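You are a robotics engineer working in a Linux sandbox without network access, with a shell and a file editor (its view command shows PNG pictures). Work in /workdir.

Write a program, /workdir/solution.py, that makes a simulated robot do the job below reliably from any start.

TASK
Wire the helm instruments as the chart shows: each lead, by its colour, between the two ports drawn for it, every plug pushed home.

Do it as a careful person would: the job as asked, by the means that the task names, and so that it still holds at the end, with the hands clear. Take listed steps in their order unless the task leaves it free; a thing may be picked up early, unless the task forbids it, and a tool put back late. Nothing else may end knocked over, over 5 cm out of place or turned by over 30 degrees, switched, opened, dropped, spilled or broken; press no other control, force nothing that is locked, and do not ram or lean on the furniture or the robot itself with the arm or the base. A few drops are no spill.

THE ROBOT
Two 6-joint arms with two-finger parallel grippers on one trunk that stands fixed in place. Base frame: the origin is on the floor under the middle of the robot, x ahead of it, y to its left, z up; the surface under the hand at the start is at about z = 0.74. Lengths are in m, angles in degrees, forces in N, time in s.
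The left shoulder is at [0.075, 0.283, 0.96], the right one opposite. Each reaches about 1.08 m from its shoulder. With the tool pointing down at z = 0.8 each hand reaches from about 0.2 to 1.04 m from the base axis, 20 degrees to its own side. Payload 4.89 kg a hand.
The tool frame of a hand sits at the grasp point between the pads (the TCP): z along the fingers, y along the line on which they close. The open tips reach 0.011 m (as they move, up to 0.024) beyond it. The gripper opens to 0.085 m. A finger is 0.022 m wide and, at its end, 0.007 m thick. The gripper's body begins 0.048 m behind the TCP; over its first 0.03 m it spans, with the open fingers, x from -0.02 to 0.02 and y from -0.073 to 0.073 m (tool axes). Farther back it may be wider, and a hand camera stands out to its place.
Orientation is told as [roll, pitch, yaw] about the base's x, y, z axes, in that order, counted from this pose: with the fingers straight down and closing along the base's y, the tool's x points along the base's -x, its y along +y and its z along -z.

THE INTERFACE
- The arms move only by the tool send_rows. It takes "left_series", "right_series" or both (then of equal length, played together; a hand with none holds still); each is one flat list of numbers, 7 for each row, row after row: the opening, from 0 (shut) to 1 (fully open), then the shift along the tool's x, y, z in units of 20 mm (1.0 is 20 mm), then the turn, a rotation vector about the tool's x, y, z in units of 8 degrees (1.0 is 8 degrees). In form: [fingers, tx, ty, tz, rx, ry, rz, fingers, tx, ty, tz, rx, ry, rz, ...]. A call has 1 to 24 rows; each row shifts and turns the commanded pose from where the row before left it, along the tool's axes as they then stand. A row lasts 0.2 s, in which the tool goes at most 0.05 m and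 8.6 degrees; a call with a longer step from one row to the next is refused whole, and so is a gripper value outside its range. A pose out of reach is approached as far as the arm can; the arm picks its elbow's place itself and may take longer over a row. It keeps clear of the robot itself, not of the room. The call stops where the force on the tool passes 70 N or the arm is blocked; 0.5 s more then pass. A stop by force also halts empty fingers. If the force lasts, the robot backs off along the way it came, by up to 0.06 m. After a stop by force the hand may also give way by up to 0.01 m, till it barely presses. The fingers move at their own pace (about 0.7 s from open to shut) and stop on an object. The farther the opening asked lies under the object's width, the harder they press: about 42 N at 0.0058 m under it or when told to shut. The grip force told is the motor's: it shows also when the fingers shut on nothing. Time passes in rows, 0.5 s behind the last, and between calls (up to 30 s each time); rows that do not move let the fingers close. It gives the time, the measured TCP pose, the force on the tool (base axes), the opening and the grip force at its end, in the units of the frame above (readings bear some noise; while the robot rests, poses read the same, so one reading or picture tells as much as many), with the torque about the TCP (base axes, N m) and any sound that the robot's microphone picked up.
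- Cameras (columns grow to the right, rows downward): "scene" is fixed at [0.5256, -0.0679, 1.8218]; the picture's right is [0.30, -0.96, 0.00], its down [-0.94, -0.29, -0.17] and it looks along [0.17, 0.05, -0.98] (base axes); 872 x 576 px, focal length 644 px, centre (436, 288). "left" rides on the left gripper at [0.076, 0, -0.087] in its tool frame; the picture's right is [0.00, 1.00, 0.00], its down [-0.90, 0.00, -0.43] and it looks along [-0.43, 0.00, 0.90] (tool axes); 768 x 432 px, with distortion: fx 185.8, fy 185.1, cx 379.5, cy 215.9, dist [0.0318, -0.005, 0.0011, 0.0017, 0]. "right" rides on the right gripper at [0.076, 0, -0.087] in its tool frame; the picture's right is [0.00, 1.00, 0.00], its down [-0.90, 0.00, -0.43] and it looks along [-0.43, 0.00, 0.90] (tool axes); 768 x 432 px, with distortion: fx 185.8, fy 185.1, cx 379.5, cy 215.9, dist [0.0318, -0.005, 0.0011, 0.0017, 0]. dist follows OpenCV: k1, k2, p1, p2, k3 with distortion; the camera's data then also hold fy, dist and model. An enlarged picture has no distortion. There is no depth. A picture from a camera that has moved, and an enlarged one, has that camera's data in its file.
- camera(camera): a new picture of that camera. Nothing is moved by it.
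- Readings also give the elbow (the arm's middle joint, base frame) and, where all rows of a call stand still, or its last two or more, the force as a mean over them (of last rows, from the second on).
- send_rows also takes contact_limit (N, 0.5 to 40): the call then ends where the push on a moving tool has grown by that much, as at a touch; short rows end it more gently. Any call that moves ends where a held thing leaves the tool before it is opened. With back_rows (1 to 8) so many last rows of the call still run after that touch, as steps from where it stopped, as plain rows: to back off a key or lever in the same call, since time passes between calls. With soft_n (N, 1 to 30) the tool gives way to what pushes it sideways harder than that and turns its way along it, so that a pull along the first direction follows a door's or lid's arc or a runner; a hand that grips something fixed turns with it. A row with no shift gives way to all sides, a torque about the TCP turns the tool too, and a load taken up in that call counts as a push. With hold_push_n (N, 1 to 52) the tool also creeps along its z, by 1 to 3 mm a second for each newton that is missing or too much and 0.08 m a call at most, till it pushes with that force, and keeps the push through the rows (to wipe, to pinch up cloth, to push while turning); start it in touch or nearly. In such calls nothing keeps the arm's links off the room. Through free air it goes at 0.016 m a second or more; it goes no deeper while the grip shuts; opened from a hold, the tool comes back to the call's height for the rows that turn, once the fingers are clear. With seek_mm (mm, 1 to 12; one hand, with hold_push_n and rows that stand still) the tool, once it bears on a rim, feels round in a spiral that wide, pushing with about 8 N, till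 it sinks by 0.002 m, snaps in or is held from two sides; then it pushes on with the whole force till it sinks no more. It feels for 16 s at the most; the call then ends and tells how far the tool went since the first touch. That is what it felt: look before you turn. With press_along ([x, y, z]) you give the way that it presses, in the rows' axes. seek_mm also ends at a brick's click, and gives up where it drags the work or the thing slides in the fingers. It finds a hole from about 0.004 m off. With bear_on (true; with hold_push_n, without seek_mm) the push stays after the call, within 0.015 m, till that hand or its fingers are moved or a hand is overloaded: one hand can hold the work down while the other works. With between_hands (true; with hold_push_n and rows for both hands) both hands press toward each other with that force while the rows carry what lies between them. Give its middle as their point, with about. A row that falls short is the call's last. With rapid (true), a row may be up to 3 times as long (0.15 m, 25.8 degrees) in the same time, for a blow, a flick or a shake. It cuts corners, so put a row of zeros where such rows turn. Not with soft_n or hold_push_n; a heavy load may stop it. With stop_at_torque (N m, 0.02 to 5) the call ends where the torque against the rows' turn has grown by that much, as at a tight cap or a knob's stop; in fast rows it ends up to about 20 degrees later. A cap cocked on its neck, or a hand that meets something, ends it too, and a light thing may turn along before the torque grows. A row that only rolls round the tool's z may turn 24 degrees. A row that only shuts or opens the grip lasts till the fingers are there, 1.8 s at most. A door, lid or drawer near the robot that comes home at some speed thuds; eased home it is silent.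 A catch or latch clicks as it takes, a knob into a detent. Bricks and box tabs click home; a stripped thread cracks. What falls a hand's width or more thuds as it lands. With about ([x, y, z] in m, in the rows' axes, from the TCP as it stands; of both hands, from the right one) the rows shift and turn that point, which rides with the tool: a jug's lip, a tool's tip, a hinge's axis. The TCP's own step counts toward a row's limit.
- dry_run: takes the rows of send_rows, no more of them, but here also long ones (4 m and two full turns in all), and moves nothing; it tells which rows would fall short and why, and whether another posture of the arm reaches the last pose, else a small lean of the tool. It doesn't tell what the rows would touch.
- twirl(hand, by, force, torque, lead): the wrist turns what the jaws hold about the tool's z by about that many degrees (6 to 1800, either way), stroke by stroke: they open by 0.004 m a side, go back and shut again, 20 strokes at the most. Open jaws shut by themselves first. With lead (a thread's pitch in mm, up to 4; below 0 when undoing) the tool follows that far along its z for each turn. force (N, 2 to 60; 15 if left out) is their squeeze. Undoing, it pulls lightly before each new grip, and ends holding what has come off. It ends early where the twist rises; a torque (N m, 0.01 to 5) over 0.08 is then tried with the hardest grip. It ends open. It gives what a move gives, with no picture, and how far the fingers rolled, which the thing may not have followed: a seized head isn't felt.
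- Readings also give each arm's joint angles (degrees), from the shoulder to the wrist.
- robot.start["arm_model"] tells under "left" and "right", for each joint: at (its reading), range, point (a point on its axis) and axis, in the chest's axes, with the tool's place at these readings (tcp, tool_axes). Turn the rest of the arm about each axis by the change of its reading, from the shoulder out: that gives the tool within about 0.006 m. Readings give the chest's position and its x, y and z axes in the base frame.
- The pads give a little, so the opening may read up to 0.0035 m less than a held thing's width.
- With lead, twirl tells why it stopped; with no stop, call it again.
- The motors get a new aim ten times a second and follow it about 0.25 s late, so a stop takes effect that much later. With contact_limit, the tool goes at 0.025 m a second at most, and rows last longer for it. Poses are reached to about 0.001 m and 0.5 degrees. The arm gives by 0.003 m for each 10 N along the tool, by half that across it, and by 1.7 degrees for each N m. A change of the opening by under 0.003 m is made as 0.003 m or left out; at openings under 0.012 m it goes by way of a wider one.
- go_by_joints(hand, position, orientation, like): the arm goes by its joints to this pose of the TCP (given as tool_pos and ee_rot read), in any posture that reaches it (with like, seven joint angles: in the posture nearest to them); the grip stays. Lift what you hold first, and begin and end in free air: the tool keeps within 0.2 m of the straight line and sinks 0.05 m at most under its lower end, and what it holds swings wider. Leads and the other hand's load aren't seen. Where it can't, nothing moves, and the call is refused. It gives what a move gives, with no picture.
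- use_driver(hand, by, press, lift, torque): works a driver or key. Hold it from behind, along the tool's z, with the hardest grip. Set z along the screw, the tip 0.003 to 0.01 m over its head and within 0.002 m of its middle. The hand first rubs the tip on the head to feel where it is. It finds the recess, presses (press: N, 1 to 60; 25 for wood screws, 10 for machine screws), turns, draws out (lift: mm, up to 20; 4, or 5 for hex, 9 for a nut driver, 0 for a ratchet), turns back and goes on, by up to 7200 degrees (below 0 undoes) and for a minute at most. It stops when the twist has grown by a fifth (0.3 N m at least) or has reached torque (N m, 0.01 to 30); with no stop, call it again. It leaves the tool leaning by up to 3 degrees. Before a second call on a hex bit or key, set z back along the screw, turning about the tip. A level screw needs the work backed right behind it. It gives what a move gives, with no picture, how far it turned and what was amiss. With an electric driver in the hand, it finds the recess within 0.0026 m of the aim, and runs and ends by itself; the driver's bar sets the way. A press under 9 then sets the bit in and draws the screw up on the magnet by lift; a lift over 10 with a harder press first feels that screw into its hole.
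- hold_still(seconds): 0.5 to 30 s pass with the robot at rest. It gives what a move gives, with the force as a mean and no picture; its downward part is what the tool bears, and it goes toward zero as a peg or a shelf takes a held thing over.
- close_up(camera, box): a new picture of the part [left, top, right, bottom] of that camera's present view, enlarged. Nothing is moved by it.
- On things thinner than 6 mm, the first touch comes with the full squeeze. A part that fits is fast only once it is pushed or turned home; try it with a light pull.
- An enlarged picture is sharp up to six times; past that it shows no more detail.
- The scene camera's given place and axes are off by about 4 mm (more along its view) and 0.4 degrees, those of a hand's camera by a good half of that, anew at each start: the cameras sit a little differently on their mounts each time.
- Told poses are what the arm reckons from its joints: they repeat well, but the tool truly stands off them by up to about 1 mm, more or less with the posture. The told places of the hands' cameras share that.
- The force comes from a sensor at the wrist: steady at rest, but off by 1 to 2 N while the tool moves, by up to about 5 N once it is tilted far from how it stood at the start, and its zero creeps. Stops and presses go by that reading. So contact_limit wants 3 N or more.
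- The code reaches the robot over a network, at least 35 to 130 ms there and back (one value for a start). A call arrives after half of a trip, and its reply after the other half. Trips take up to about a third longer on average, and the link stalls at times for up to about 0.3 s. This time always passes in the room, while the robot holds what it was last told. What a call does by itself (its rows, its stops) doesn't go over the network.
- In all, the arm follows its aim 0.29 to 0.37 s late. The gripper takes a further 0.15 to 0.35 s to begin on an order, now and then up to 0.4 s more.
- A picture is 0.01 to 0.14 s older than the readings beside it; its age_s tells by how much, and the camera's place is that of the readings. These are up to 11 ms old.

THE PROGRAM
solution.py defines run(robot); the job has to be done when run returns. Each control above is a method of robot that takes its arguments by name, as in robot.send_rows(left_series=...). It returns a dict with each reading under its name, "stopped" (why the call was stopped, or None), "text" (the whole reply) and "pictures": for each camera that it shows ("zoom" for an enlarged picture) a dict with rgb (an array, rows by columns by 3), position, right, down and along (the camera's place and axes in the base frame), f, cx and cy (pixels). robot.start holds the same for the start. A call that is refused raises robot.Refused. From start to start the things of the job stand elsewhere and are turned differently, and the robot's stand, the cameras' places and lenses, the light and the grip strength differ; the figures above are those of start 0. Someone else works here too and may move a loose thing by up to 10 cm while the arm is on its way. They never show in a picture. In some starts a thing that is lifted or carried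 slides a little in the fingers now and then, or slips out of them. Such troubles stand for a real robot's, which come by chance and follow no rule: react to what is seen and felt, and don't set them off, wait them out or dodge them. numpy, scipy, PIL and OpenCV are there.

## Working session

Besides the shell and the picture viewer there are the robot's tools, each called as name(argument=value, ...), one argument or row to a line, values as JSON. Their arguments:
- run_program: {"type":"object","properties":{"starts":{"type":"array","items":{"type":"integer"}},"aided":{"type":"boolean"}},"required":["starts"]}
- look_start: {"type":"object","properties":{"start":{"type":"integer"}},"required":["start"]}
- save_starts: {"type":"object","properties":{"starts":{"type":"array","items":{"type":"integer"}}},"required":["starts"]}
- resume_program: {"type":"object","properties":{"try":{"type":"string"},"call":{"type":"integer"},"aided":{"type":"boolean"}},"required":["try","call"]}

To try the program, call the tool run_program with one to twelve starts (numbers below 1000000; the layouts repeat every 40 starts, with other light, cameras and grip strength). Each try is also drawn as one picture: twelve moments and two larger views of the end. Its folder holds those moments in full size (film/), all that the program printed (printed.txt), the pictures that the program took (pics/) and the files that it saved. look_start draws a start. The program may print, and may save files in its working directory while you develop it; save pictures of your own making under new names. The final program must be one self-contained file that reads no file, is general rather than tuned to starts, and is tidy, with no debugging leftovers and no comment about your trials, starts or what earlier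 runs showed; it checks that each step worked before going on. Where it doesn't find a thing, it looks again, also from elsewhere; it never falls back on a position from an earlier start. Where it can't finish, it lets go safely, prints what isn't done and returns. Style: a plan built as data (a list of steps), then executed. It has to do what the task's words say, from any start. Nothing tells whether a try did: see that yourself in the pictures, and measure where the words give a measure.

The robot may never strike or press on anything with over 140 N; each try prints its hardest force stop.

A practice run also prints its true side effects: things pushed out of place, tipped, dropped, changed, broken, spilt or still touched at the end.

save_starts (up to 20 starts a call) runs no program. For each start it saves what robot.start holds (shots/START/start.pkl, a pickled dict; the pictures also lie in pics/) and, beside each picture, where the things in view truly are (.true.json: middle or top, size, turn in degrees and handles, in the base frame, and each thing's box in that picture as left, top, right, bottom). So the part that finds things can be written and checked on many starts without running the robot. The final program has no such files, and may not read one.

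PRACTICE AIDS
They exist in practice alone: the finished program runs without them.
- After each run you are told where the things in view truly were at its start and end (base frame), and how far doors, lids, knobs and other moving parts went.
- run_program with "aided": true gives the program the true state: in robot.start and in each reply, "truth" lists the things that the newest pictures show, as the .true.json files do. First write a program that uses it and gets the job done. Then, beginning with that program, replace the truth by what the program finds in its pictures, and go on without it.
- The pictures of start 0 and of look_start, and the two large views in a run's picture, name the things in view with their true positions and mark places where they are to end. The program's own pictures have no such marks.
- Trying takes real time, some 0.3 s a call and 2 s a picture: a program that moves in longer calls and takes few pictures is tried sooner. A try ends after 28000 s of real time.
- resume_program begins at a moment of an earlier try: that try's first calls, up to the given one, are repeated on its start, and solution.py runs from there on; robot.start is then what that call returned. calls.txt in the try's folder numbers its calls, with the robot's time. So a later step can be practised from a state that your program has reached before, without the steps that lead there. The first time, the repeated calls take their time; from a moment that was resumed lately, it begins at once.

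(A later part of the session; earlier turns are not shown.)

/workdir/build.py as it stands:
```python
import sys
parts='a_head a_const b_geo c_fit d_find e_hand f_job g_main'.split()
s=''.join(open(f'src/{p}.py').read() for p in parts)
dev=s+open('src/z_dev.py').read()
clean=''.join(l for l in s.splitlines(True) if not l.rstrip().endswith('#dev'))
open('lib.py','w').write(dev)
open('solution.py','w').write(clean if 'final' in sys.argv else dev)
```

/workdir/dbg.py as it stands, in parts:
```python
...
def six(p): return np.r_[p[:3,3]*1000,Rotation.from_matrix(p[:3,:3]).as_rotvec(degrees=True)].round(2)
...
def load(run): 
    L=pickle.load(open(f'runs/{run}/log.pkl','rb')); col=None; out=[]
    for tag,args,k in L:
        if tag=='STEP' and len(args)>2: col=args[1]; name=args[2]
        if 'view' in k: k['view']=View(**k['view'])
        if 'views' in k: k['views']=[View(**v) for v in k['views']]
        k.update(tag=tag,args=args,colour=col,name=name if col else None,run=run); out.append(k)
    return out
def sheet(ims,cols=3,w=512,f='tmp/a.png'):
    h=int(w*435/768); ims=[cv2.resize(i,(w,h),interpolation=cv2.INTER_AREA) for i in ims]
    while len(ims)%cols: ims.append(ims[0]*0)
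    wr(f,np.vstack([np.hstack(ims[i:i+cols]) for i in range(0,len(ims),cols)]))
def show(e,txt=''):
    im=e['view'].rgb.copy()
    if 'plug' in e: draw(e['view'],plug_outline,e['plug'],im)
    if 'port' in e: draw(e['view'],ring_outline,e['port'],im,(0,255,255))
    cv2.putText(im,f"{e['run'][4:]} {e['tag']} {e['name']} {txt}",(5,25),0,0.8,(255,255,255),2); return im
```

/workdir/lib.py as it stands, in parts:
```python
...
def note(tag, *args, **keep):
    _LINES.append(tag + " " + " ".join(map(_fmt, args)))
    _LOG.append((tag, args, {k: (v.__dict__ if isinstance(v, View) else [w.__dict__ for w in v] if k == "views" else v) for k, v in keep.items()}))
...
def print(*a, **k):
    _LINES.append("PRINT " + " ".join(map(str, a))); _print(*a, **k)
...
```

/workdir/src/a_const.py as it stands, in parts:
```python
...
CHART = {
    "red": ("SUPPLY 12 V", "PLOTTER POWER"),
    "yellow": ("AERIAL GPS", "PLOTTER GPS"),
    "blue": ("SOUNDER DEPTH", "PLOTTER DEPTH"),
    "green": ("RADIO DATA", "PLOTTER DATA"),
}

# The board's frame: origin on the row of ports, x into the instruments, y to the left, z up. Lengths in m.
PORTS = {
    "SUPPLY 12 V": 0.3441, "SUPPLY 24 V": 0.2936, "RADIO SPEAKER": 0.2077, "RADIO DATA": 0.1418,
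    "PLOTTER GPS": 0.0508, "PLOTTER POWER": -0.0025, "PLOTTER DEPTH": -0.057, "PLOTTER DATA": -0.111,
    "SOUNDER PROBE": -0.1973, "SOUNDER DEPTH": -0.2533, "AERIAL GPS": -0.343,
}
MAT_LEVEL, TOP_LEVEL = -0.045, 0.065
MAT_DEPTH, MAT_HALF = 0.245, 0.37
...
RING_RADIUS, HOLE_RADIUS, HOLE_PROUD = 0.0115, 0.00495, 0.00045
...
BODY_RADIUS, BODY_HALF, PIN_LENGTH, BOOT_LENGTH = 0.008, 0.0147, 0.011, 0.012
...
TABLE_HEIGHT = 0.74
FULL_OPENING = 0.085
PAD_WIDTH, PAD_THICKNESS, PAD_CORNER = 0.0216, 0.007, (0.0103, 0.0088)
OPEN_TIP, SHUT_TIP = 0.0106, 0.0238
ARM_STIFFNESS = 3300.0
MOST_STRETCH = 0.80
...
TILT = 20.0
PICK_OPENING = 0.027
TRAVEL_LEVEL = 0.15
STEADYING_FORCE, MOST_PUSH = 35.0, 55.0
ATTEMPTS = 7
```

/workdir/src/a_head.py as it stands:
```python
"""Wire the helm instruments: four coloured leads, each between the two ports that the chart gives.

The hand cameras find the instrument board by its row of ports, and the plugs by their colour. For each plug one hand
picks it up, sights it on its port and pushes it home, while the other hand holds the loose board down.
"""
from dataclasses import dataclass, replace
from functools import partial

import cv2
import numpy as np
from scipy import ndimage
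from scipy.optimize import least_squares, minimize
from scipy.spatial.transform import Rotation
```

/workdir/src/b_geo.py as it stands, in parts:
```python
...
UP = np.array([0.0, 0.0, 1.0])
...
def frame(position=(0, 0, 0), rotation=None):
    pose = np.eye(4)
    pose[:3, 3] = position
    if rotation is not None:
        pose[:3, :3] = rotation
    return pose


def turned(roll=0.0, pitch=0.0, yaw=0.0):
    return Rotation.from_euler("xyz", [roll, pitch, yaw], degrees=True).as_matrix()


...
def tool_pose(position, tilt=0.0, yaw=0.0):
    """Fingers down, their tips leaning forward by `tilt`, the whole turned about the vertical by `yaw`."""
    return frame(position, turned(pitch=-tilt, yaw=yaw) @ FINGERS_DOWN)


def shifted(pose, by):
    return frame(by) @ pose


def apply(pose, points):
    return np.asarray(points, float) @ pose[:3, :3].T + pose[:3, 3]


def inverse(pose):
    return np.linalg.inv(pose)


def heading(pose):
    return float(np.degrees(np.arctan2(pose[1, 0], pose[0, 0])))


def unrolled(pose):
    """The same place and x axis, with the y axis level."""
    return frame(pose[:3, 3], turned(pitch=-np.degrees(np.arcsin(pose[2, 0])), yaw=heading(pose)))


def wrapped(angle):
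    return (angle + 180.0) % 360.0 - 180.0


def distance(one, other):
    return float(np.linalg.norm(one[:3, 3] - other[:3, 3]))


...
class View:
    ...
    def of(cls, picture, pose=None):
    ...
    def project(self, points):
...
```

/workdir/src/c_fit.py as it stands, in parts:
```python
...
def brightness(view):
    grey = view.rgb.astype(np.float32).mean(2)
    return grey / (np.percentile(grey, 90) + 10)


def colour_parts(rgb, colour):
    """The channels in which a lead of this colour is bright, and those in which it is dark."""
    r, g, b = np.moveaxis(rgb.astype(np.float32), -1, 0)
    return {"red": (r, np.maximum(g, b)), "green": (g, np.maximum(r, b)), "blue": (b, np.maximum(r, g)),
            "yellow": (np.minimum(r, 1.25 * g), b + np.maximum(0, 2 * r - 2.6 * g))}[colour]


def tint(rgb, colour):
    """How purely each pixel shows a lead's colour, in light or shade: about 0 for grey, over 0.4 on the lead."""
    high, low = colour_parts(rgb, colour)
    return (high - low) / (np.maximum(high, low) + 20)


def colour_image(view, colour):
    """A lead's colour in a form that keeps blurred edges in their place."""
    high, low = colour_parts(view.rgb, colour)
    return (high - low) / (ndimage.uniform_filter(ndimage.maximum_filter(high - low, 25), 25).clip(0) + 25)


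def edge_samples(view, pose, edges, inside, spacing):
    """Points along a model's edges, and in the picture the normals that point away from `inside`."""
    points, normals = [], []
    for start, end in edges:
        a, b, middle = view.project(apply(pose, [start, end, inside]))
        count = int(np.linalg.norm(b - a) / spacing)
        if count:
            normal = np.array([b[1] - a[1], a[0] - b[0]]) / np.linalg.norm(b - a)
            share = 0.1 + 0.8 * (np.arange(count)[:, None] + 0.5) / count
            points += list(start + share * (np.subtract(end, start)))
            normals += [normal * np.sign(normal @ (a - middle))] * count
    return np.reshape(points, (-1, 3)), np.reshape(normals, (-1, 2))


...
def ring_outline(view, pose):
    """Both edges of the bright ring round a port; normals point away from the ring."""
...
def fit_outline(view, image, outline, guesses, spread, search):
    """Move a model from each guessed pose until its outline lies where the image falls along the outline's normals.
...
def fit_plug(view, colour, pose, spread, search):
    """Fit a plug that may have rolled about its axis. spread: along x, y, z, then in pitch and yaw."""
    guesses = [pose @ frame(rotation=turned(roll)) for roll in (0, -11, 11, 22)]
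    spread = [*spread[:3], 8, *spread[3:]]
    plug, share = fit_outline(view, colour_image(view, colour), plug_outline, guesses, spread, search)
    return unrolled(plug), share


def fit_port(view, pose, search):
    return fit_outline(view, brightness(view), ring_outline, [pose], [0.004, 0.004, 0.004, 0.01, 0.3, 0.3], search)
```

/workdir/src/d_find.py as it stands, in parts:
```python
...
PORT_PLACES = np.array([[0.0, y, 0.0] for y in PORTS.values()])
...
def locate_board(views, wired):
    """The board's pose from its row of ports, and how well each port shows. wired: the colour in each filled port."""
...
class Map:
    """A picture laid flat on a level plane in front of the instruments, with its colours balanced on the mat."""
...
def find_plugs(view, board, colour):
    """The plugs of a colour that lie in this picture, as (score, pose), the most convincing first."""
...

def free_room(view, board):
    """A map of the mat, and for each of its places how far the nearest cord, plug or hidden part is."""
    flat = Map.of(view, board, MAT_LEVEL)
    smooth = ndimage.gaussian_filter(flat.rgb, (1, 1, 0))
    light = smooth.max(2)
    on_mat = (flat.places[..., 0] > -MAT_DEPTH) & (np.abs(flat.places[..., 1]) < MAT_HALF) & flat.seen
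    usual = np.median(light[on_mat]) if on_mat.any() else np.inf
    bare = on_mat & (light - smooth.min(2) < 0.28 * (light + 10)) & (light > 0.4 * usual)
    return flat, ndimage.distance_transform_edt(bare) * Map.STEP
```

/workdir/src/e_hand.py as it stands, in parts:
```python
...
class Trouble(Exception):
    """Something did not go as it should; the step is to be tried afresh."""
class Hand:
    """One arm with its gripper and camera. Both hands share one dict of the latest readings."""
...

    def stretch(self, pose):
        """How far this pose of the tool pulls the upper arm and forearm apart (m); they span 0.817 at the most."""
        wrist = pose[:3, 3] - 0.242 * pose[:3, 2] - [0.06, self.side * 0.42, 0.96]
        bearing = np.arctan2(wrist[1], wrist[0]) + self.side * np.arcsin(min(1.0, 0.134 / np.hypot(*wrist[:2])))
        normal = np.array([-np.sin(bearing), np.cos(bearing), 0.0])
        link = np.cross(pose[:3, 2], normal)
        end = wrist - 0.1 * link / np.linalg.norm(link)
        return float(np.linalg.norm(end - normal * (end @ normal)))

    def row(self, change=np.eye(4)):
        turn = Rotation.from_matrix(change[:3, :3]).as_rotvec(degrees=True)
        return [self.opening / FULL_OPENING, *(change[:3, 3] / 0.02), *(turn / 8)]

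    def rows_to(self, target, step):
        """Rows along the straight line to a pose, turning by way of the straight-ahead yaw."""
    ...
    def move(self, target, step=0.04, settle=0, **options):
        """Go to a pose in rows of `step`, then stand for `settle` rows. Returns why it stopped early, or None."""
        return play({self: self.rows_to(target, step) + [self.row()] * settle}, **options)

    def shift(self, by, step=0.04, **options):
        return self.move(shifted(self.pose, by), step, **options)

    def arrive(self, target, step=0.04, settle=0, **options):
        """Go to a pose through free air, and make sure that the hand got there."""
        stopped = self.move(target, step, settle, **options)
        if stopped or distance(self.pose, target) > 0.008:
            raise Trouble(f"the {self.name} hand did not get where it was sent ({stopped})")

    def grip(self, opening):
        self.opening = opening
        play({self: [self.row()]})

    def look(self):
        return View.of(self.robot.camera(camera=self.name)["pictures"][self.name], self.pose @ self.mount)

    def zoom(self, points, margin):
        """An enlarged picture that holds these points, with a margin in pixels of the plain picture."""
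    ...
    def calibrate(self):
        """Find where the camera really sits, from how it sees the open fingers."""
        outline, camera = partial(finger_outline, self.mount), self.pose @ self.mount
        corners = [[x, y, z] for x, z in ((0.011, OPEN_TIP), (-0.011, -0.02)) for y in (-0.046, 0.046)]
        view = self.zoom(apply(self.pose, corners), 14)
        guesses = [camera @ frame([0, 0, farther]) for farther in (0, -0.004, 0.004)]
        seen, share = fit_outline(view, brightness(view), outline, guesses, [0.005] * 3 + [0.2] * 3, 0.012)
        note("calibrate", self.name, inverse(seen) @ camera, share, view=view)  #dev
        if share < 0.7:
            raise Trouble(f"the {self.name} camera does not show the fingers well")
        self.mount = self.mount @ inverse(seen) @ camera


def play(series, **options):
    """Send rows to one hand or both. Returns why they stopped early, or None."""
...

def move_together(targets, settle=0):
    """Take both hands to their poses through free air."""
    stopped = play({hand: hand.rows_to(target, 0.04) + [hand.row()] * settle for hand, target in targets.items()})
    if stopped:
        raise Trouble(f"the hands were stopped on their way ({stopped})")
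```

```bash
cd /workdir && python3 - <<'E'
s=open('src/c_fit.py').read()
old=s[s.index('def colour_image'):s.index('def edge_samples')]
new='''def colour_image(view, colour):
    """A lead's colour for finding edges: its tint, and its strength against the strongest nearby."""
    high, low = colour_parts(view.rgb, colour)
    strongest = ndimage.uniform_filter(ndimage.maximum_filter(high - low, 25), 25).clip(0)
    return 0.8 * tint(view.rgb, colour) + 0.5 * (high - low) / (strongest + 25)


'''
s=s.replace(old,new)
open('src/c_fit.py','w').write(s)

s=open('src/d_find.py').read()
old=s[s.index('def free_room'):]
new='''def bare_spot(view, board, wish, room, span=(-MAT_HALF, MAT_HALF)):
    """A place on the mat (board frame) near `wish` and within a span of y, with up to `room` free of cords round it."""
    flat = Map.of(view, board, MAT_LEVEL)
    x, y = flat.places[..., 0], flat.places[..., 1]
    smooth = ndimage.gaussian_filter(flat.rgb, (1, 1, 0))
    light = smooth.max(2)
    on_mat = (x > -MAT_DEPTH) & (np.abs(y) < MAT_HALF) & flat.seen
    usual = np.median(light[on_mat]) if on_mat.any() else np.inf
    bare = on_mat & (light - smooth.min(2) < 0.28 * (light + 10)) & (light > 0.4 * usual)
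    worth = np.minimum(ndimage.distance_transform_edt(bare) * Map.STEP, room) - 0.04 * np.hypot(x - wish[0], y - wish[1])
    worth[(y < min(span)) | (y > max(span)) | (x > -0.09)] = -1
    return flat.places[np.unravel_index(worth.argmax(), worth.shape)]


'''
s=s.replace(old,new)
open('src/d_find.py','w').write(s)

s=open('src/b_geo.py').read()
s=s.replace('''def unrolled(''','''def tool_yaw(pose):
    return wrapped(heading(pose) + 180.0)


def unrolled(''')
open('src/b_geo.py','w').write(s)
E
cat > src/f_job.py <<'E'
# ---------------------------------------------------------------- the job

PIN_TIP = np.array([BODY_HALF + PIN_LENGTH, 0.0, 0.0])
GRIPPER_CORNERS = np.array([[x, y, z] for x, half, z in (
    (-0.011, 0.022, SHUT_TIP), (0.011, 0.022, SHUT_TIP), (-0.02, 0.04, -0.03), (0.02, 0.04, -0.03),
    (-0.02, 0.063, -0.06), (0.02, 0.063, -0.06), (0.1, 0.03, -0.075)) for y in (-half, half)])


def grasp_pose(plug, tilt=TILT, turn=0.0):
    """The tool's pose for a plug on the mat: the pads 1 mm off the mat, and on the rear of the plug's body."""
    lean = np.radians(tilt)
    rise = SHUT_TIP * np.cos(lean) + PAD_WIDTH / 2 * np.sin(lean) + 0.001 - BODY_RADIUS
    pose = tool_pose(plug[:3, 3] - 0.003 * plug[:3, 0], tilt, wrapped(heading(plug) + turn))
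    return pose @ frame([0, 0, -rise / np.cos(lean)])


USUAL_HOLD = inverse(grasp_pose(frame()))


def aimed(port, gap, held=USUAL_HOLD):
    """The tool's pose that puts a held plug on a port's axis, the pin's tip `gap` short of the port."""
    return port @ frame(-PIN_TIP - [gap, 0, 0]) @ inverse(held)


def backed_off(pose, by):
    return pose @ frame([0, 0, -by])


def at_travel_height(pose):
    return shifted(pose, (TRAVEL_HEIGHT - pose[2, 3]) * UP)


def rest_pose(hand):
    return tool_pose([0.38, hand.side * 0.36, 1.05])


class Job:
    """What is known of the board and the leads, and the actions on them. An action that fails raises Trouble."""

    def __init__(self, robot):
        readings = dict(robot.start)
        self.hands = [Hand(robot, name, readings) for name in ("left", "right")]
        self.board = None
        self.wired = {}
        self.home = set()
        self.rejected = []
        self.crowded = False
        self.holder, self.held = None, None

    def other(self, hand):
        return self.hands[hand is self.hands[0]]

    def nearest_hand(self, *poses):
        """The hand that reaches these poses with the least stretch, and that stretch."""
        return min(((hand, max(map(hand.stretch, poses))) for hand in self.hands), key=lambda pair: pair[1])

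    def port(self, name):
        return self.board @ frame([0, PORTS[name], 0])

    def bring_over(self, hand, pose):
        """Put the other hand out of the way, and bring this one over a pose, ready to take a plug."""
        self.other(hand).arrive(rest_pose(self.other(hand)))
        hand.opening = PICK_OPENING
        hand.arrive(at_travel_height(pose), settle=1)

    # ------------------------------------------------ looking

    def track_board(self, views):
        """Find the board anew. Returns whether it has moved."""
        board, scores = locate_board(views, self.wired)
        note("board", board, scores, views=views, wired=dict(self.wired))  #dev
        if np.sum(scores > 0.45) < 5:
            raise Trouble("the row of ports is not to be seen")
        moved = self.board is None or np.abs(apply(board, PORT_PLACES) - apply(self.board, PORT_PLACES)).max() > 0.012
        self.board = board
        return moved

    def survey(self, attempt):
        """Look at the board with both cameras, at each attempt from somewhere else."""
        back, aside = [(0.24, 0.2), (0.18, 0.3), (0.3, 0.16), (0.34, 0.32)][attempt % 4]
        middle = frame([0.8, 0, 0]) if self.board is None else self.board
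        move_together({hand: at_travel_height(middle @ tool_pose([-back, hand.side * aside, 0], TILT))
                       for hand in self.hands})
        views = [hand.look() for hand in self.hands]
        self.track_board(views)
        return views

    def loose_plugs(self, views, colour):
        """The poses of this colour's plugs that lie loose, the most convincing first."""
        seated = [apply(self.port(name), [-BODY_HALF, 0, 0]) for name in CHART[colour] if name in self.wired]
        found = []
        for view in views:
            for score, plug in find_plugs(view, self.board, colour):
                if all(np.linalg.norm(view.project(place) - view.project(plug[:3, 3])) > 14 for place in seated):
                    found.append((score - 0.3 * sum(distance(plug, other) < 0.02 for other in self.rejected), plug))
        plugs = []
        for _, plug in sorted(found, key=lambda item: -item[0]):
            if all(distance(plug, other) > 0.03 for other in plugs):
                plugs.append(plug)
        note("plugs", colour, [(round(float(s), 2), (p[:2, 3] * 1000).round().tolist(), round(heading(p))) for s, p in found])  #dev
        return plugs[:2 - len(seated)]

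    def seating(self, hand, colour, name):
        """From a close picture: the port's pose, and how far its plug stands off it (inf if no plug shows)."""
        port = self.port(name)
        view = hand.zoom(apply(port, [[0.0, 0, RING_RADIUS], [-0.045, 0, 0]]), 16)
        port, ring_share = fit_port(view, port, 0.006)
        plug, share = fit_plug(view, colour, port @ frame([-BODY_HALF - 0.002, 0, 0]), [0.005, 0.001, 0.0002, 1, 1], 0.01)
        standing = -apply(inverse(port), plug[:3, 3])[0] - BODY_HALF
        note("seating", name, inverse(port) @ plug, round(standing * 1000, 1), ring_share, share, view=view, port=port, plug=plug)  #dev
        return port, standing if share > 0.35 else np.inf

    # ------------------------------------------------ picking up, carrying and laying down

    def can_take(self, grasp):
        """Whether the wrist can turn to this pose, and the gripper then keeps off the instruments."""
        corners = apply(inverse(self.board) @ grasp, GRIPPER_CORNERS)
        return abs(tool_yaw(grasp)) < 135 and np.all((corners[:, 0] < -0.004) | (corners[:, 2] > TOP_LEVEL))

    def choose_grasp(self, plug, name):
        """The hand and way (tilt, turn) to take a plug, and whether it can go from there straight to its port."""
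        hand, stretch = self.nearest_hand(grasp_pose(plug), aimed(self.port(name), -PIN_LENGTH))
        if stretch < MOST_STRETCH and self.can_take(grasp_pose(plug)) and not self.crowded:
            return hand, (TILT, 0.0), True
        for way in [(tilt, turn) for turn in (0, 180, 25, -25, 155, -155) for tilt in (0.0, TILT)]:
            hand, stretch = self.nearest_hand(grasp_pose(plug, *way))
            if stretch < MOST_STRETCH and self.can_take(grasp_pose(plug, *way)):
                return hand, way, False
        raise Trouble("the plug lies where no hand can take it")

    def measure_plug(self, hand, colour, plug):
        """The exact pose of a plug that lies under the hand."""
        view = hand.zoom([plug[:3, 3]], 45)
        near = [pose for _, pose in find_plugs(view, self.board, colour) if distance(pose, plug) < 0.03]
        seen, share = fit_plug(view, colour, near[0] if near else plug, [0.008, 0.008, 0.003, 2, 8], 0.012)
        note("hover", len(near), inverse(plug) @ seen, seen, share, view=view, plug=seen)  #dev
        if share < 0.4 or abs(wrapped(heading(seen) - heading(plug))) > 40:
            self.rejected.append(plug)
            raise Trouble(f"the {colour} plug is not where it seemed to be")
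        return frame(seen[:3, 3], turned(yaw=heading(seen)))

    def pick(self, hand, colour, plug, way):
        """Take a plug off the mat by its body."""
        tilt, turn = way
        hover = shifted(grasp_pose(plug, tilt, turn), 0.045 * UP)
        self.bring_over(hand, hover)
        hand.arrive(hover, 0.005, settle=1, contact_limit=8)
        grasp = grasp_pose(self.measure_plug(hand, colour, plug), tilt, turn)
        hand.arrive(shifted(grasp, 0.022 * UP), 0.02)
        hand.move(shifted(grasp, -0.005 * UP), 0.0015, contact_limit=4)
        hand.shift(0.001 * UP)
        above = hand.pose[2, 3] - grasp[2, 3]
        note("touch", round(above * 1000, 1))  #dev
        self.crowded = not self.crowded
        if above > (0.003 if tilt else 0.007):
            raise Trouble(f"something lies in the fingers' way beside the {colour} plug")
        hand.grip(0.0)
        if abs(hand.gap - 2 * BODY_RADIUS) > 0.002:
            hand.grip(PICK_OPENING)
            raise Trouble(f"the fingers did not close on the {colour} plug alone")
        self.holder, self.crowded = hand, False
        rise = above * UP * (abs(above) > 0.002)
        self.held = inverse(shifted(grasp_pose(frame(), tilt, 180.0 * (abs(turn) > 90)), rise))
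        self.carry(shifted(hand.pose, 0.075 * UP))

    def check_hold(self):
        if self.holder.gap < BODY_RADIUS or "left the" in str(self.holder.readings["stopped"]):
            self.holder.grip(PICK_OPENING)
            self.holder = None
            raise Trouble("the plug slipped out of the fingers")

    def carry(self, target):
        """Move with a plug in the hand, stopping if its cord pulls or it is lost."""
        stopped = self.holder.move(target, 0.005, settle=1, contact_limit=12)
        self.check_hold()
        if stopped:
            raise Trouble(f"the plug was held back on its way ({stopped})")

    def lay_down(self, wish_y):
        """Lay the held plug on a bare spot of the mat, its pin turned toward the instruments as far as the wrist goes."""
        hand = self.holder
        spot = bare_spot(hand.look(), self.board, (-0.13, wish_y), 0.04, (wish_y - 0.1, wish_y + 0.1))
        plug = hand.pose @ self.held
        turn = np.clip(wrapped(tool_yaw(hand.pose) - heading(plug) + heading(self.board)), -90, 90) - tool_yaw(hand.pose)
        over = frame(apply(self.board, spot + 0.085 * UP), turned(yaw=turn) @ plug[:3, :3])
        self.carry(over @ inverse(self.held))
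        self.let_go()

    def let_go(self):
        """Lower the held plug to whatever is under it, and open the fingers."""
        hand, self.holder = self.holder, None
        hand.shift((TABLE_HEIGHT - hand.pose[2, 3]) * UP, 0.003, contact_limit=4)
        hand.shift(0.001 * UP)
        hand.grip(PICK_OPENING)

    # ------------------------------------------------ plugging in

    def steady(self, helper, name):
        """Press the board down with the free hand's closed fingers, on a bare spot of the mat."""
        near, wish, far = (PORTS[name] + helper.side * aside for aside in (0.22, 0.26, 0.4))
        helper.opening = 0.0
        helper.arrive(at_travel_height(self.board @ tool_pose([-0.16, wish, 0])), settle=1)
        view = helper.look()
        if self.track_board([view, self.other(helper).look()]):
            raise Trouble("the board has been moved")
        spot = self.board @ tool_pose(bare_spot(view, self.board, (-0.16, wish), 0.026, (near, far)) + SHUT_TIP * UP)
        note("steady", inverse(self.board) @ spot, view=view)  #dev
        helper.arrive(shifted(spot, 0.1 * UP))
        helper.arrive(shifted(spot, 0.015 * UP), 0.005, contact_limit=8)
        if not helper.shift(-0.025 * UP, 0.002, contact_limit=4):
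            raise Trouble("the steadying hand did not come down on the mat")
        play({helper: [helper.row()] * 6}, hold_push_n=STEADYING_FORCE, bear_on=True)

    def measure_hold(self, view, colour):
        """Find anew how the plug lies in the fingers."""
        hand = self.holder
        plug, share = fit_plug(view, colour, hand.pose @ self.held, [0.003, 0.0005, 0.0005, 3, 0.3], 0.008)
        note("hold", inverse(USUAL_HOLD) @ inverse(hand.pose) @ plug, share, view=view, plug=plug, tool=hand.pose, prior=self.held)  #dev
        if share < 0.3:
            raise Trouble("the plug does not show well between the fingers")
        self.held = inverse(hand.pose) @ plug

    def zoom_on_hold(self, port):
        plug = self.holder.pose @ self.held
        return self.holder.zoom([apply(plug, [-0.02, 0, -BODY_RADIUS]), apply(port, [0, 0, RING_RADIUS])], 7)

    def sight(self, colour, port):
        """Measure the port and the held plug in one close picture, moving until the port shows between the fingers."""
        for _ in range(4):
            self.carry(aimed(port, 0.034, self.held))
            view = self.zoom_on_hold(port)
            seen, share = fit_port(view, port, 0.009)
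            note("sight", inverse(port) @ seen, share, view=view, port=seen)  #dev
            if share < 0.35:
                raise Trouble("the port does not show well")
            change = np.abs(apply(inverse(port), seen[:3, 3])[1:]).max()
            port = frame(seen[:3, 3], self.board[:3, :3])
            if change < 0.002:
                break
        self.measure_hold(view, colour)
        pads_front = apply(inverse(self.held), GRIPPER_CORNERS[0])[0]
        if pads_front > BODY_HALF - 0.001 or abs(self.held[2, 0] - USUAL_HOLD[2, 0]) > 0.2:
            raise Trouble("the plug has slid in the fingers")
        return port

    def depth(self, port):
        """How far the held plug's pin is in the port."""
        return apply(inverse(port) @ self.holder.pose @ self.held, PIN_TIP)[0]

    def enter(self, colour, name):
        """Bring the pin into the port's mouth. Returns the port's pose and the force read in free air."""
        hand, port = self.holder, self.port(name)
        for _ in range(3):
            port = self.sight(colour, port)
            self.carry(aimed(port, 0.004, self.held))
            free = hand.force
            note("aimed", inverse(port) @ hand.pose @ self.held, free)  #dev
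            hand.shift(0.014 * port[:3, 0], 0.001, contact_limit=11)
            self.check_hold()
            note("entered", round(self.depth(port) * 1000, 1), inverse(port) @ hand.pose @ self.held, hand.force - free)  #dev
            if self.depth(port) > 0.0025:
                return port, free
            hand.shift(-0.012 * port[:3, 0], 0.004)
        raise Trouble(f"the {colour} plug does not go into {name}")

    def push(self, port, free):
        """Push the held plug along the port's axis until it will go no farther. Returns whether it clicked."""
        hand, axis = self.holder, port[:3, 0]
        clicked = hand.heard_snap()
        for _ in range(18):
            before = self.depth(port)
            hand.shift(0.002 * axis, 0.001)
            force, depth = (free - hand.force) @ axis, self.depth(port)
            note("push", round(depth * 1000, 1), (hand.force - free).round(1), clicked)  #dev
            if (clicked and depth - before < 0.0006 and force > 15) or force > MOST_PUSH or depth > PIN_LENGTH + 0.008:
                break
            clicked = clicked or hand.heard_snap()
        clicked = clicked or hand.heard_snap()
        hand.shift(-0.7 * axis * max(0.0, force - 5) / ARM_STIFFNESS, 0.004)
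        return clicked

    def push_home(self, colour, name, port, free):
        """Push the plug in, let go of it, and look whether it is home."""
        hand = self.holder
        clicked = self.push(port, free)
        if not clicked and name not in self.wired:
            self.measure_hold(self.zoom_on_hold(port), colour)
            if self.depth(port) < 0.004:
                hand.shift(-0.03 * port[:3, 0], 0.004)
                raise Trouble(f"the {colour} plug sticks in the mouth of {name}")
        self.wired[name], self.holder = colour, None
        hand.grip(PICK_OPENING)
        hand.move(backed_off(hand.pose, 0.055), 0.015, settle=1)
        if self.seating(hand, colour, name)[1] > (0.0025 if clicked else 0.001):
            raise Trouble(f"the {colour} plug is not home in {name}")
        self.home.add(name)

    def plug_in(self, views, colour, name):
        """Take the loose plug that lies on this port's side, and put it in."""
        plugs = self.loose_plugs(views, colour)
        if not plugs:
            raise Trouble(f"no loose {colour} plug is to be seen")
        side = np.sign(2 * PORTS[name] - sum(PORTS[each] for each in CHART[colour]))
        plug = max(plugs, key=lambda pose: side * (inverse(self.board) @ pose)[1, 3])
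        hand, way, direct = self.choose_grasp(plug, name)
        self.pick(hand, colour, plug, way)
        if not direct:
            self.lay_down(hand.side * max(hand.side * PORTS[name], -hand.side * self.board[1, 3]))
            raise Trouble(f"the {colour} plug had to be laid down for a better hold")
        self.carry(shifted(aimed(self.port(name), 0.07, self.held), 0.04 * UP))
        self.steady(self.other(hand), name)
        self.push_home(colour, name, *self.enter(colour, name))

    def push_again(self, colour, name):
        """Take hold of a plug that is in its port but not home, and push it in."""
        over = backed_off(aimed(self.port(name), -PIN_LENGTH), 0.055)
        hand, _ = self.nearest_hand(aimed(self.port(name), -PIN_LENGTH))
        self.bring_over(hand, over)
        self.steady(self.other(hand), name)
        hand.arrive(over, 0.005, settle=1, contact_limit=8)
        port, standing = self.seating(hand, colour, name)
        if standing > PIN_LENGTH + 0.003:
            del self.wired[name]
            raise Trouble(f"the {colour} plug has come out of {name}")
        hand.arrive(aimed(port, standing - PIN_LENGTH), 0.003, contact_limit=6)
        free = hand.force
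        hand.grip(0.0)
        self.holder, self.held = hand, USUAL_HOLD
        self.push_home(colour, name, port, free)

    def withdraw(self):
        """Lift both hands off the board; a plug that is still held is laid down."""
        for hand in self.hands:
            if hand is not self.holder and hand.pose[2, 3] < TRAVEL_HEIGHT - 0.025:
                hand.move(at_travel_height(hand.pose))
        if self.holder:
            try:
                self.other(self.holder).arrive(rest_pose(self.other(self.holder)))
                place = apply(inverse(self.board), self.holder.pose[:3, 3])
                self.carry(shifted(self.holder.pose, self.board[:3, 0] * min(0.0, -0.1 - place[0])))
                self.lay_down(place[1])
            except Trouble:
                if self.holder:
                    self.let_go()
            self.withdraw()

    # ------------------------------------------------ the steps of the plan

    def calibrate(self, attempt):
        """Calibrate both cameras, over the bare near part of the table."""
        move_together({hand: tool_pose([0.36, hand.side * (0.2 + 0.02 * attempt), TRAVEL_HEIGHT], 4 * attempt)
                       for hand in self.hands})
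        for hand in self.hands:
            hand.calibrate()

    def connect(self, attempt, colour, name):
        """Put one of a lead's plugs into a port, and push it home."""
        views = self.survey(attempt)
        if name in self.wired:
            self.push_again(colour, name)
        else:
            self.plug_in(views, colour, name)

    def check(self, attempt, colour, name):
        """See that a plug is still home after all the other work, and put it right if it is not."""
        if name in self.home:
            self.home.remove(name)
            over = backed_off(aimed(self.port(name), -PIN_LENGTH), 0.13)
            hand, _ = self.nearest_hand(over)
            self.bring_over(hand, over)
            if self.seating(hand, colour, name)[1] < 0.0025:
                self.home.add(name)
                return
        self.connect(attempt, colour, name)

    def rest(self, attempt):
        move_together({hand: rest_pose(hand) for hand in self.hands})


E
cat > src/g_main.py <<'E'
# ---------------------------------------------------------------- the plan

@dataclass(frozen=True)
class Step:
    action: Callable
    arguments: tuple = ()


def make_plan():
    """Each lead goes first to its port nearer the board's middle, which leaves slack for its other end."""
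    ends = [(colour, name) for colour, names in CHART.items() for name in sorted(names, key=lambda each: abs(PORTS[each]))]
    return [Step(Job.calibrate),
            *(Step(Job.connect, end) for end in ends),
            *(Step(Job.check, end) for end in sorted(ends, key=lambda end: PORTS[end[1]])),
            Step(Job.rest)]


def carry_out(robot, job, step):
    """Try a step until it works or the attempts are used up. Either way the hands end empty and off the board."""
    for attempt in range(ATTEMPTS):
        try:
            note("STEP", step.action.__name__, *step.arguments, attempt)  #dev
            step.action(job, attempt, *step.arguments)
            return
        except (Trouble, robot.Refused) as trouble:
            print(f"{' '.join([step.action.__name__, *step.arguments])}: {trouble}")
        finally:
            job.withdraw()


def run(robot):
    job = Job(robot)
    for step in make_plan():
        carry_out(robot, job, step)
    missing = [f"{colour} in {name}" for colour, names in CHART.items() for name in names if name not in job.home]
    print("Not done: " + ", ".join(missing) if missing else "All leads are wired.")
E
python3 - <<'E'
s=open('src/a_head.py').read()
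s=s.replace("from functools import partial\n","from functools import partial\nfrom typing import Callable\n")
open('src/a_head.py','w').write(s)
s=open('src/a_const.py').read()
s=s.replace('''    "red": ("SUPPLY 12 V", "PLOTTER POWER"),
    "yellow": ("AERIAL GPS", "PLOTTER GPS"),
    "blue": ("SOUNDER DEPTH", "PLOTTER DEPTH"),
    "green": ("RADIO DATA", "PLOTTER DATA"),
''','''    "green": ("RADIO DATA", "PLOTTER DATA"),
    "blue": ("SOUNDER DEPTH", "PLOTTER DEPTH"),
    "yellow": ("AERIAL GPS", "PLOTTER GPS"),
    "red": ("SUPPLY 12 V", "PLOTTER POWER"),
''').replace("TRAVEL_LEVEL = 0.15","TRAVEL_HEIGHT = 0.945").replace("35.0, 55.0","35.0, 48.0")
open('src/a_const.py','w').write(s)
s=open('src/e_hand.py').read()
s=s.replace('''    def stretch(self''','''    def heard_snap(self):
        return any(line.startswith("heard") and ("snap" in line or "click" in line)
                   for line in self.readings["text"].splitlines())

    def stretch(self''')
s=s.replace('''def move_together(targets, settle=0):
    """Take both hands to their poses through free air."""
    stopped = play({hand: hand.rows_to(target, 0.04) + [hand.row()] * settle for hand, target in targets.items()})''','''def move_together(targets):
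    """Take both hands to their poses through free air, and open them wide."""
    for hand in targets:
        hand.opening = FULL_OPENING
    stopped = play({hand: hand.rows_to(target, 0.04) + [hand.row()] for hand, target in targets.items()})''')
s=s.replace('''        stopped = self.move(target, step, settle, **options)
        if stopped or''','''        stopped = self.move(target, step, settle, **options)
        if stopped or''')
s=s.replace("share < 0.7","share < 0.6")
open('src/e_hand.py','w').write(s)
E
python3 build.py && cat > tmp/g.py <<'E'
import sys; sys.path.insert(0,'.')
from dbg import *
import time
for r in ('008_start0','008_start15'):
    for e in load(r):
        if e['tag']=='board': B=e['args'][0]
        if e['tag']=='hover':
            t=time.time(); near=[p for _,p in find_plugs(e['view'],B,e['colour']) if distance(p,e['plug'])<0.03]
            q,s=fit_plug(e['view'],e['colour'],near[0],[0.008,0.008,0.003,2,8],0.012); print('hover',six(inverse(unrolled(e['plug']))@q),round(s,2),round(time.time()-t,1))
        if e['tag']=='seating':
            port,rs=fit_port(e['view'],B@frame([0,PORTS[e['name']],0]),0.006); q,s=fit_plug(e['view'],e['colour'],port@frame([-BODY_HALF-0.002,0,0]),[0.005,0.001,0.0002,1,1],0.01); print('   seat',six(inverse(port)@q),round(s,2),round(rs,2))
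        if e['tag']=='calibrate':
            v=e['view']; M=frame([0.076,0,-0.087],turned(pitch=-25.45)@turned(yaw=90))
            q,s=fit_outline(v,brightness(v),partial(finger_outline,M),[v.pose@frame([0,0,f]) for f in (0,-.004,.004)],[0.005]*3+[0.2]*3,0.012); print('cal',six(inverse(q)@v.pose),s)
E
python3 tmp/g.py
```

```text
cal [-0.31  0.97 -3.26  0.04 -0.01 -0.02] 0.888102633186977
cal [-0.57  2.8  -1.24  0.04  0.02  0.06] 0.8613893871749477
hover [-0.3  -0.06  0.39 -0.    0.61  0.01] 0.98 0.7
   seat [-14.52   0.05  -0.03   0.     0.76  -0.12] 0.96 0.39
hover [-0.38 -0.    0.47  0.    0.5  -0.02] 0.98 0.6
   seat [-14.64  -0.14   0.04   0.     0.34  -0.26] 0.92 0.38
hover [-6.3   0.08  1.69 -0.    0.39  0.03] 0.98 0.8
hover [-0.75 -0.04  0.98 -0.    1.9   0.13] 0.98 0.6
   seat [-14.6   -0.01   0.03  -0.     0.38   0.04] 0.95 0.38
hover [-0.36 -0.04  0.46  0.    0.66 -0.01] 0.98 0.8
   seat [-14.58  -0.     0.01   0.     0.61  -0.14] 0.96 0.38
hover [-0.58 -0.06  0.62  0.    0.03 -0.18] 0.98 0.9
   seat [-14.53   0.07  -0.01   0.     0.17  -0.28] 0.96 0.39
hover [-0.68  0.19  0.52 -0.   -0.24  0.04] 0.97 0.5
hover [-0.63 -0.07  0.8  -0.    0.93  0.07] 0.98 0.6
   seat [-15.44   0.01   0.08  -0.    -0.42  -0.05] 0.95 0.4
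hover [-0.25 -0.02  0.37  0.    0.47 -0.03] 0.98 0.5
   seat [-14.62  -0.06   0.01   0.     0.35  -0.35] 0.94 0.39
hover [ 0.04 -0.    0.04  0.    0.23 -0.09] 0.98 0.5
   seat [-14.59   0.02  -0.03   0.     0.45  -0.09] 0.92 0.38
cal [-2.3   0.33  2.57  0.06 -0.05 -0.09] 0.9494458613037515
cal [-0.78 -2.55  2.1   0.05  0.01  0.05] 0.9358610815708559
hover [-1.16 -0.19  1.28 -0.    1.23  0.25] 0.98 0.5
   seat [-14.65   0.07  -0.04   0.     0.54  -0.27] 0.96 0.38
hover [-0.98  0.06  0.96  0.    0.33 -0.13] 0.98 0.5
   seat [-14.65  -0.19   0.03   0.     0.43  -0.1 ] 0.91 0.41
hover [-2.12 -0.06  2.04 -0.    0.55  0.11] 0.97 0.5
   seat [-14.61  -0.04  -0.02   0.     0.6   -0.12] 0.95 0.38
hover [-0.98 -0.14  1.04 -0.    0.68  0.16] 0.97 0.6
   seat [-14.68   0.03  -0.02   0.     0.46  -0.38] 0.95 0.37
hover [-0.99 -0.06  1.25 -0.    0.93  0.13] 0.98 0.5
   seat [-14.65   0.09  -0.03   0.     0.58  -0.29] 0.96 0.4
hover [-2.15  0.17  1.66  0.   -0.32 -0.1 ] 0.97 0.6
   seat [-15.71  -0.01   0.02  -0.    -0.08  -0.27] 0.92 0.43
hover [-7.21  0.13  1.23 -0.    1.03  0.05] 0.97 0.5
hover [-1.37 -0.03  2.03  0.03  4.77 -0.39] 0.95 0.6
   seat [-14.62  -0.02  -0.    -0.     0.85   0.03] 0.94 0.37
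hover [-0.51 -0.01  0.59 -0.    0.56  0.02] 0.98 0.6
   seat [-14.74  -0.07  -0.01  -0.     0.4    0.12] 0.93 0.39
```

```bash
cd /workdir && sed -i 's/rise = above \* UP \* (abs(above) > 0.002)/rise = above * UP * (abs(above) > 0.003)/' src/f_job.py && python3 build.py && cat > tmp/g.py <<'E'
import sys; sys.path.insert(0,'.')
from dbg import *
ims=[]
for r in ('008_start0','008_start15'):
    for e in load(r):
        if e['tag']=='board': B=e['args'][0]
        if e['tag']=='seating' and e['name'] in('AERIAL GPS','SUPPLY 12 V'):
            port,rs=fit_port(e['view'],B@frame([0,PORTS[e['name']],0]),0.006); q,s=fit_plug(e['view'],e['colour'],port@frame([-BODY_HALF-0.002,0,0]),[0.005,0.001,0.0002,1,1],0.01); print('   seat',six(inverse(B)@port),six(inverse(port)@q),round(s,2),round(rs,2))
            e['port']=port; del e['plug']; ims.append(show(e))
sheet(ims,2,768)
E
python3 tmp/g.py
```

```text
   seat [  -0.94 -341.53    1.79    0.      0.02   -0.01] [-15.44   0.01   0.08  -0.    -0.42  -0.05] 0.95 0.4
   seat [  1.09 345.83   0.68   0.     0.02  -0.03] [-14.59   0.02  -0.03   0.     0.45  -0.09] 0.92 0.38
   seat [  -3.2  -341.58    2.1    -0.      0.03   -0.05] [-15.71  -0.01   0.02  -0.    -0.08  -0.27] 0.92 0.43
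   seat [ -0.96 345.64   1.08   0.     0.01  -0.  ] [-14.74  -0.07  -0.01  -0.     0.4    0.12] 0.93 0.39
```

View /workdir/tmp/a.png

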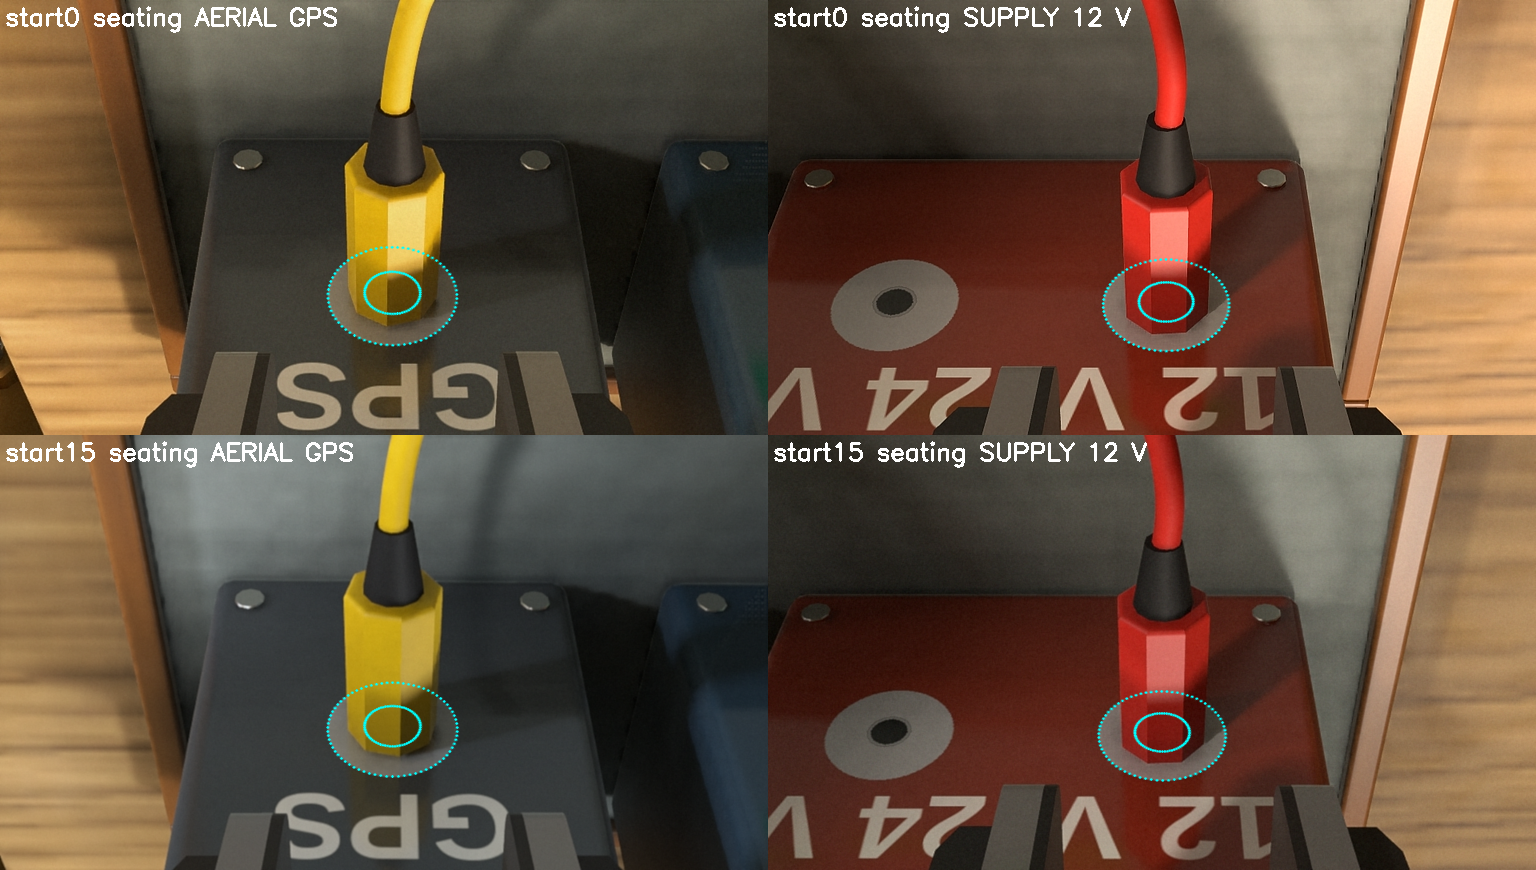

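```bash
cd /workdir && cat > tmp/g.py <<'E'
import sys; sys.path.insert(0,'.')
from dbg import *
ims=[]
def part(k):
    def f(v,p):
        P,N=ring_outline(v,p); return (P[:72],N[:72]) if k==0 else (P[72:],N[72:])
    return f
for r in ('008_start0','008_start15'):
    for e in load(r):
        if e['tag']=='board': B=e['args'][0]
        if e['tag']=='sight':
            v=e['view']; o,s0=fit_outline(v,brightness(v),part(0),[e['port']],[.004,.004,.004,.01,.3,.3],0.002)
            i,s1=fit_outline(v,brightness(v),part(1),[o],[.00001,.004,.004,.01,.01,.01],0.002)
            print(e['name'],six(inverse(B)@o)[:3],six(inverse(o)@i)[:3],round(s0,2),round(s1,2))
            if r=='008_start15' and e['name'] in('AERIAL GPS','SUPPLY 12 V'):
                c=v.project(o[:3,3]).astype(int); ims.append(cv2.resize(v.rgb[max(0,c[1]-70):c[1]+66,c[0]-120:c[0]+120],(768,435),interpolation=cv2.INTER_CUBIC))
sheet(ims,2,600)
E
python3 tmp/g.py
```

```text
PLOTTER DATA [  -0.8  -109.92    0.59] [ 0.   -0.01  0.01] 0.95 0.98
RADIO DATA [  0.48 142.02   0.52] [-0.    0.01 -0.02] 0.94 0.98
PLOTTER DEPTH [ -0.4  -56.43   1.  ] [ 0.    0.01 -0.01] 0.92 0.97
PLOTTER DEPTH [ -0.81 -55.94   0.16] [ 0.    0.02 -0.  ] 0.88 0.98
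SOUNDER DEPTH [  -1.46 -252.19    0.73] [ 0.   -0.01 -0.02] 0.91 0.97
PLOTTER GPS [-0.07 51.61  0.8 ] [0.   0.04 0.01] 0.89 0.98
AERIAL GPS [  -1.   -341.03    1.03] [0.   0.03 0.03] 0.85 0.97
AERIAL GPS [  -1.05 -340.73    1.08] [ 0.   -0.02  0.05] 0.88 0.98
AERIAL GPS [  -1.08 -341.34    1.19] [0.   0.03 0.03] 0.89 0.98
AERIAL GPS [  -1.28 -341.37    0.92] [0.   0.   0.03] 0.95 0.97
PLOTTER POWER [-0.58 -1.1   0.34] [0.   0.02 0.  ] 0.91 0.98
SUPPLY 12 V [  1.07 345.6   -0.23] [0.   0.03 0.01] 0.84 0.98
SUPPLY 12 V [  0.91 345.81  -0.03] [ 0.   -0.02 -0.  ] 0.89 0.98
PLOTTER DATA [  -0.92 -109.75    1.96] [0.   0.01 0.01] 0.88 0.97
PLOTTER DATA [  -1.04 -110.1     1.9 ] [ 0.   -0.01  0.01] 0.87 0.96
RADIO DATA [ -0.57 142.6    0.85] [0.   0.01 0.  ] 0.85 0.97
PLOTTER DEPTH [ -0.37 -55.98   2.06] [ 0.   -0.01 -0.  ] 0.87 0.96
PLOTTER DEPTH [  0.41 -56.02   1.59] [ 0.   -0.01 -0.  ] 0.91 0.96
SOUNDER DEPTH [  -2.95 -252.42    2.09] [ 0.    0.02 -0.02] 0.88 0.95
SOUNDER DEPTH [  -3.47 -252.39    2.19] [ 0.   -0.    0.02] 0.89 0.95
PLOTTER GPS [-0.89 52.3   0.33] [0.   0.02 0.02] 0.89 0.97
PLOTTER GPS [-0.65 52.47  0.37] [ 0.    0.01 -0.  ] 0.87 0.98
AERIAL GPS [  -3.72 -341.19    1.12] [0.   0.01 0.04] 0.88 0.97
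AERIAL GPS [  -3.73 -341.31    1.24] [ 0.   -0.    0.04] 0.9 0.96
PLOTTER POWER [ 0.37 -2.04  0.55] [ 0.   -0.03 -0.01] 0.91 0.97
PLOTTER POWER [-0.1  -2.24  1.49] [ 0.  0. -0.] 0.91 0.96
SUPPLY 12 V [ -0.73 345.74   0.25] [ 0.    0.02 -0.  ] 0.85 0.98
SUPPLY 12 V [ -1.18 345.76   0.33] [ 0.   -0.01  0.01] 0.85 0.97
```

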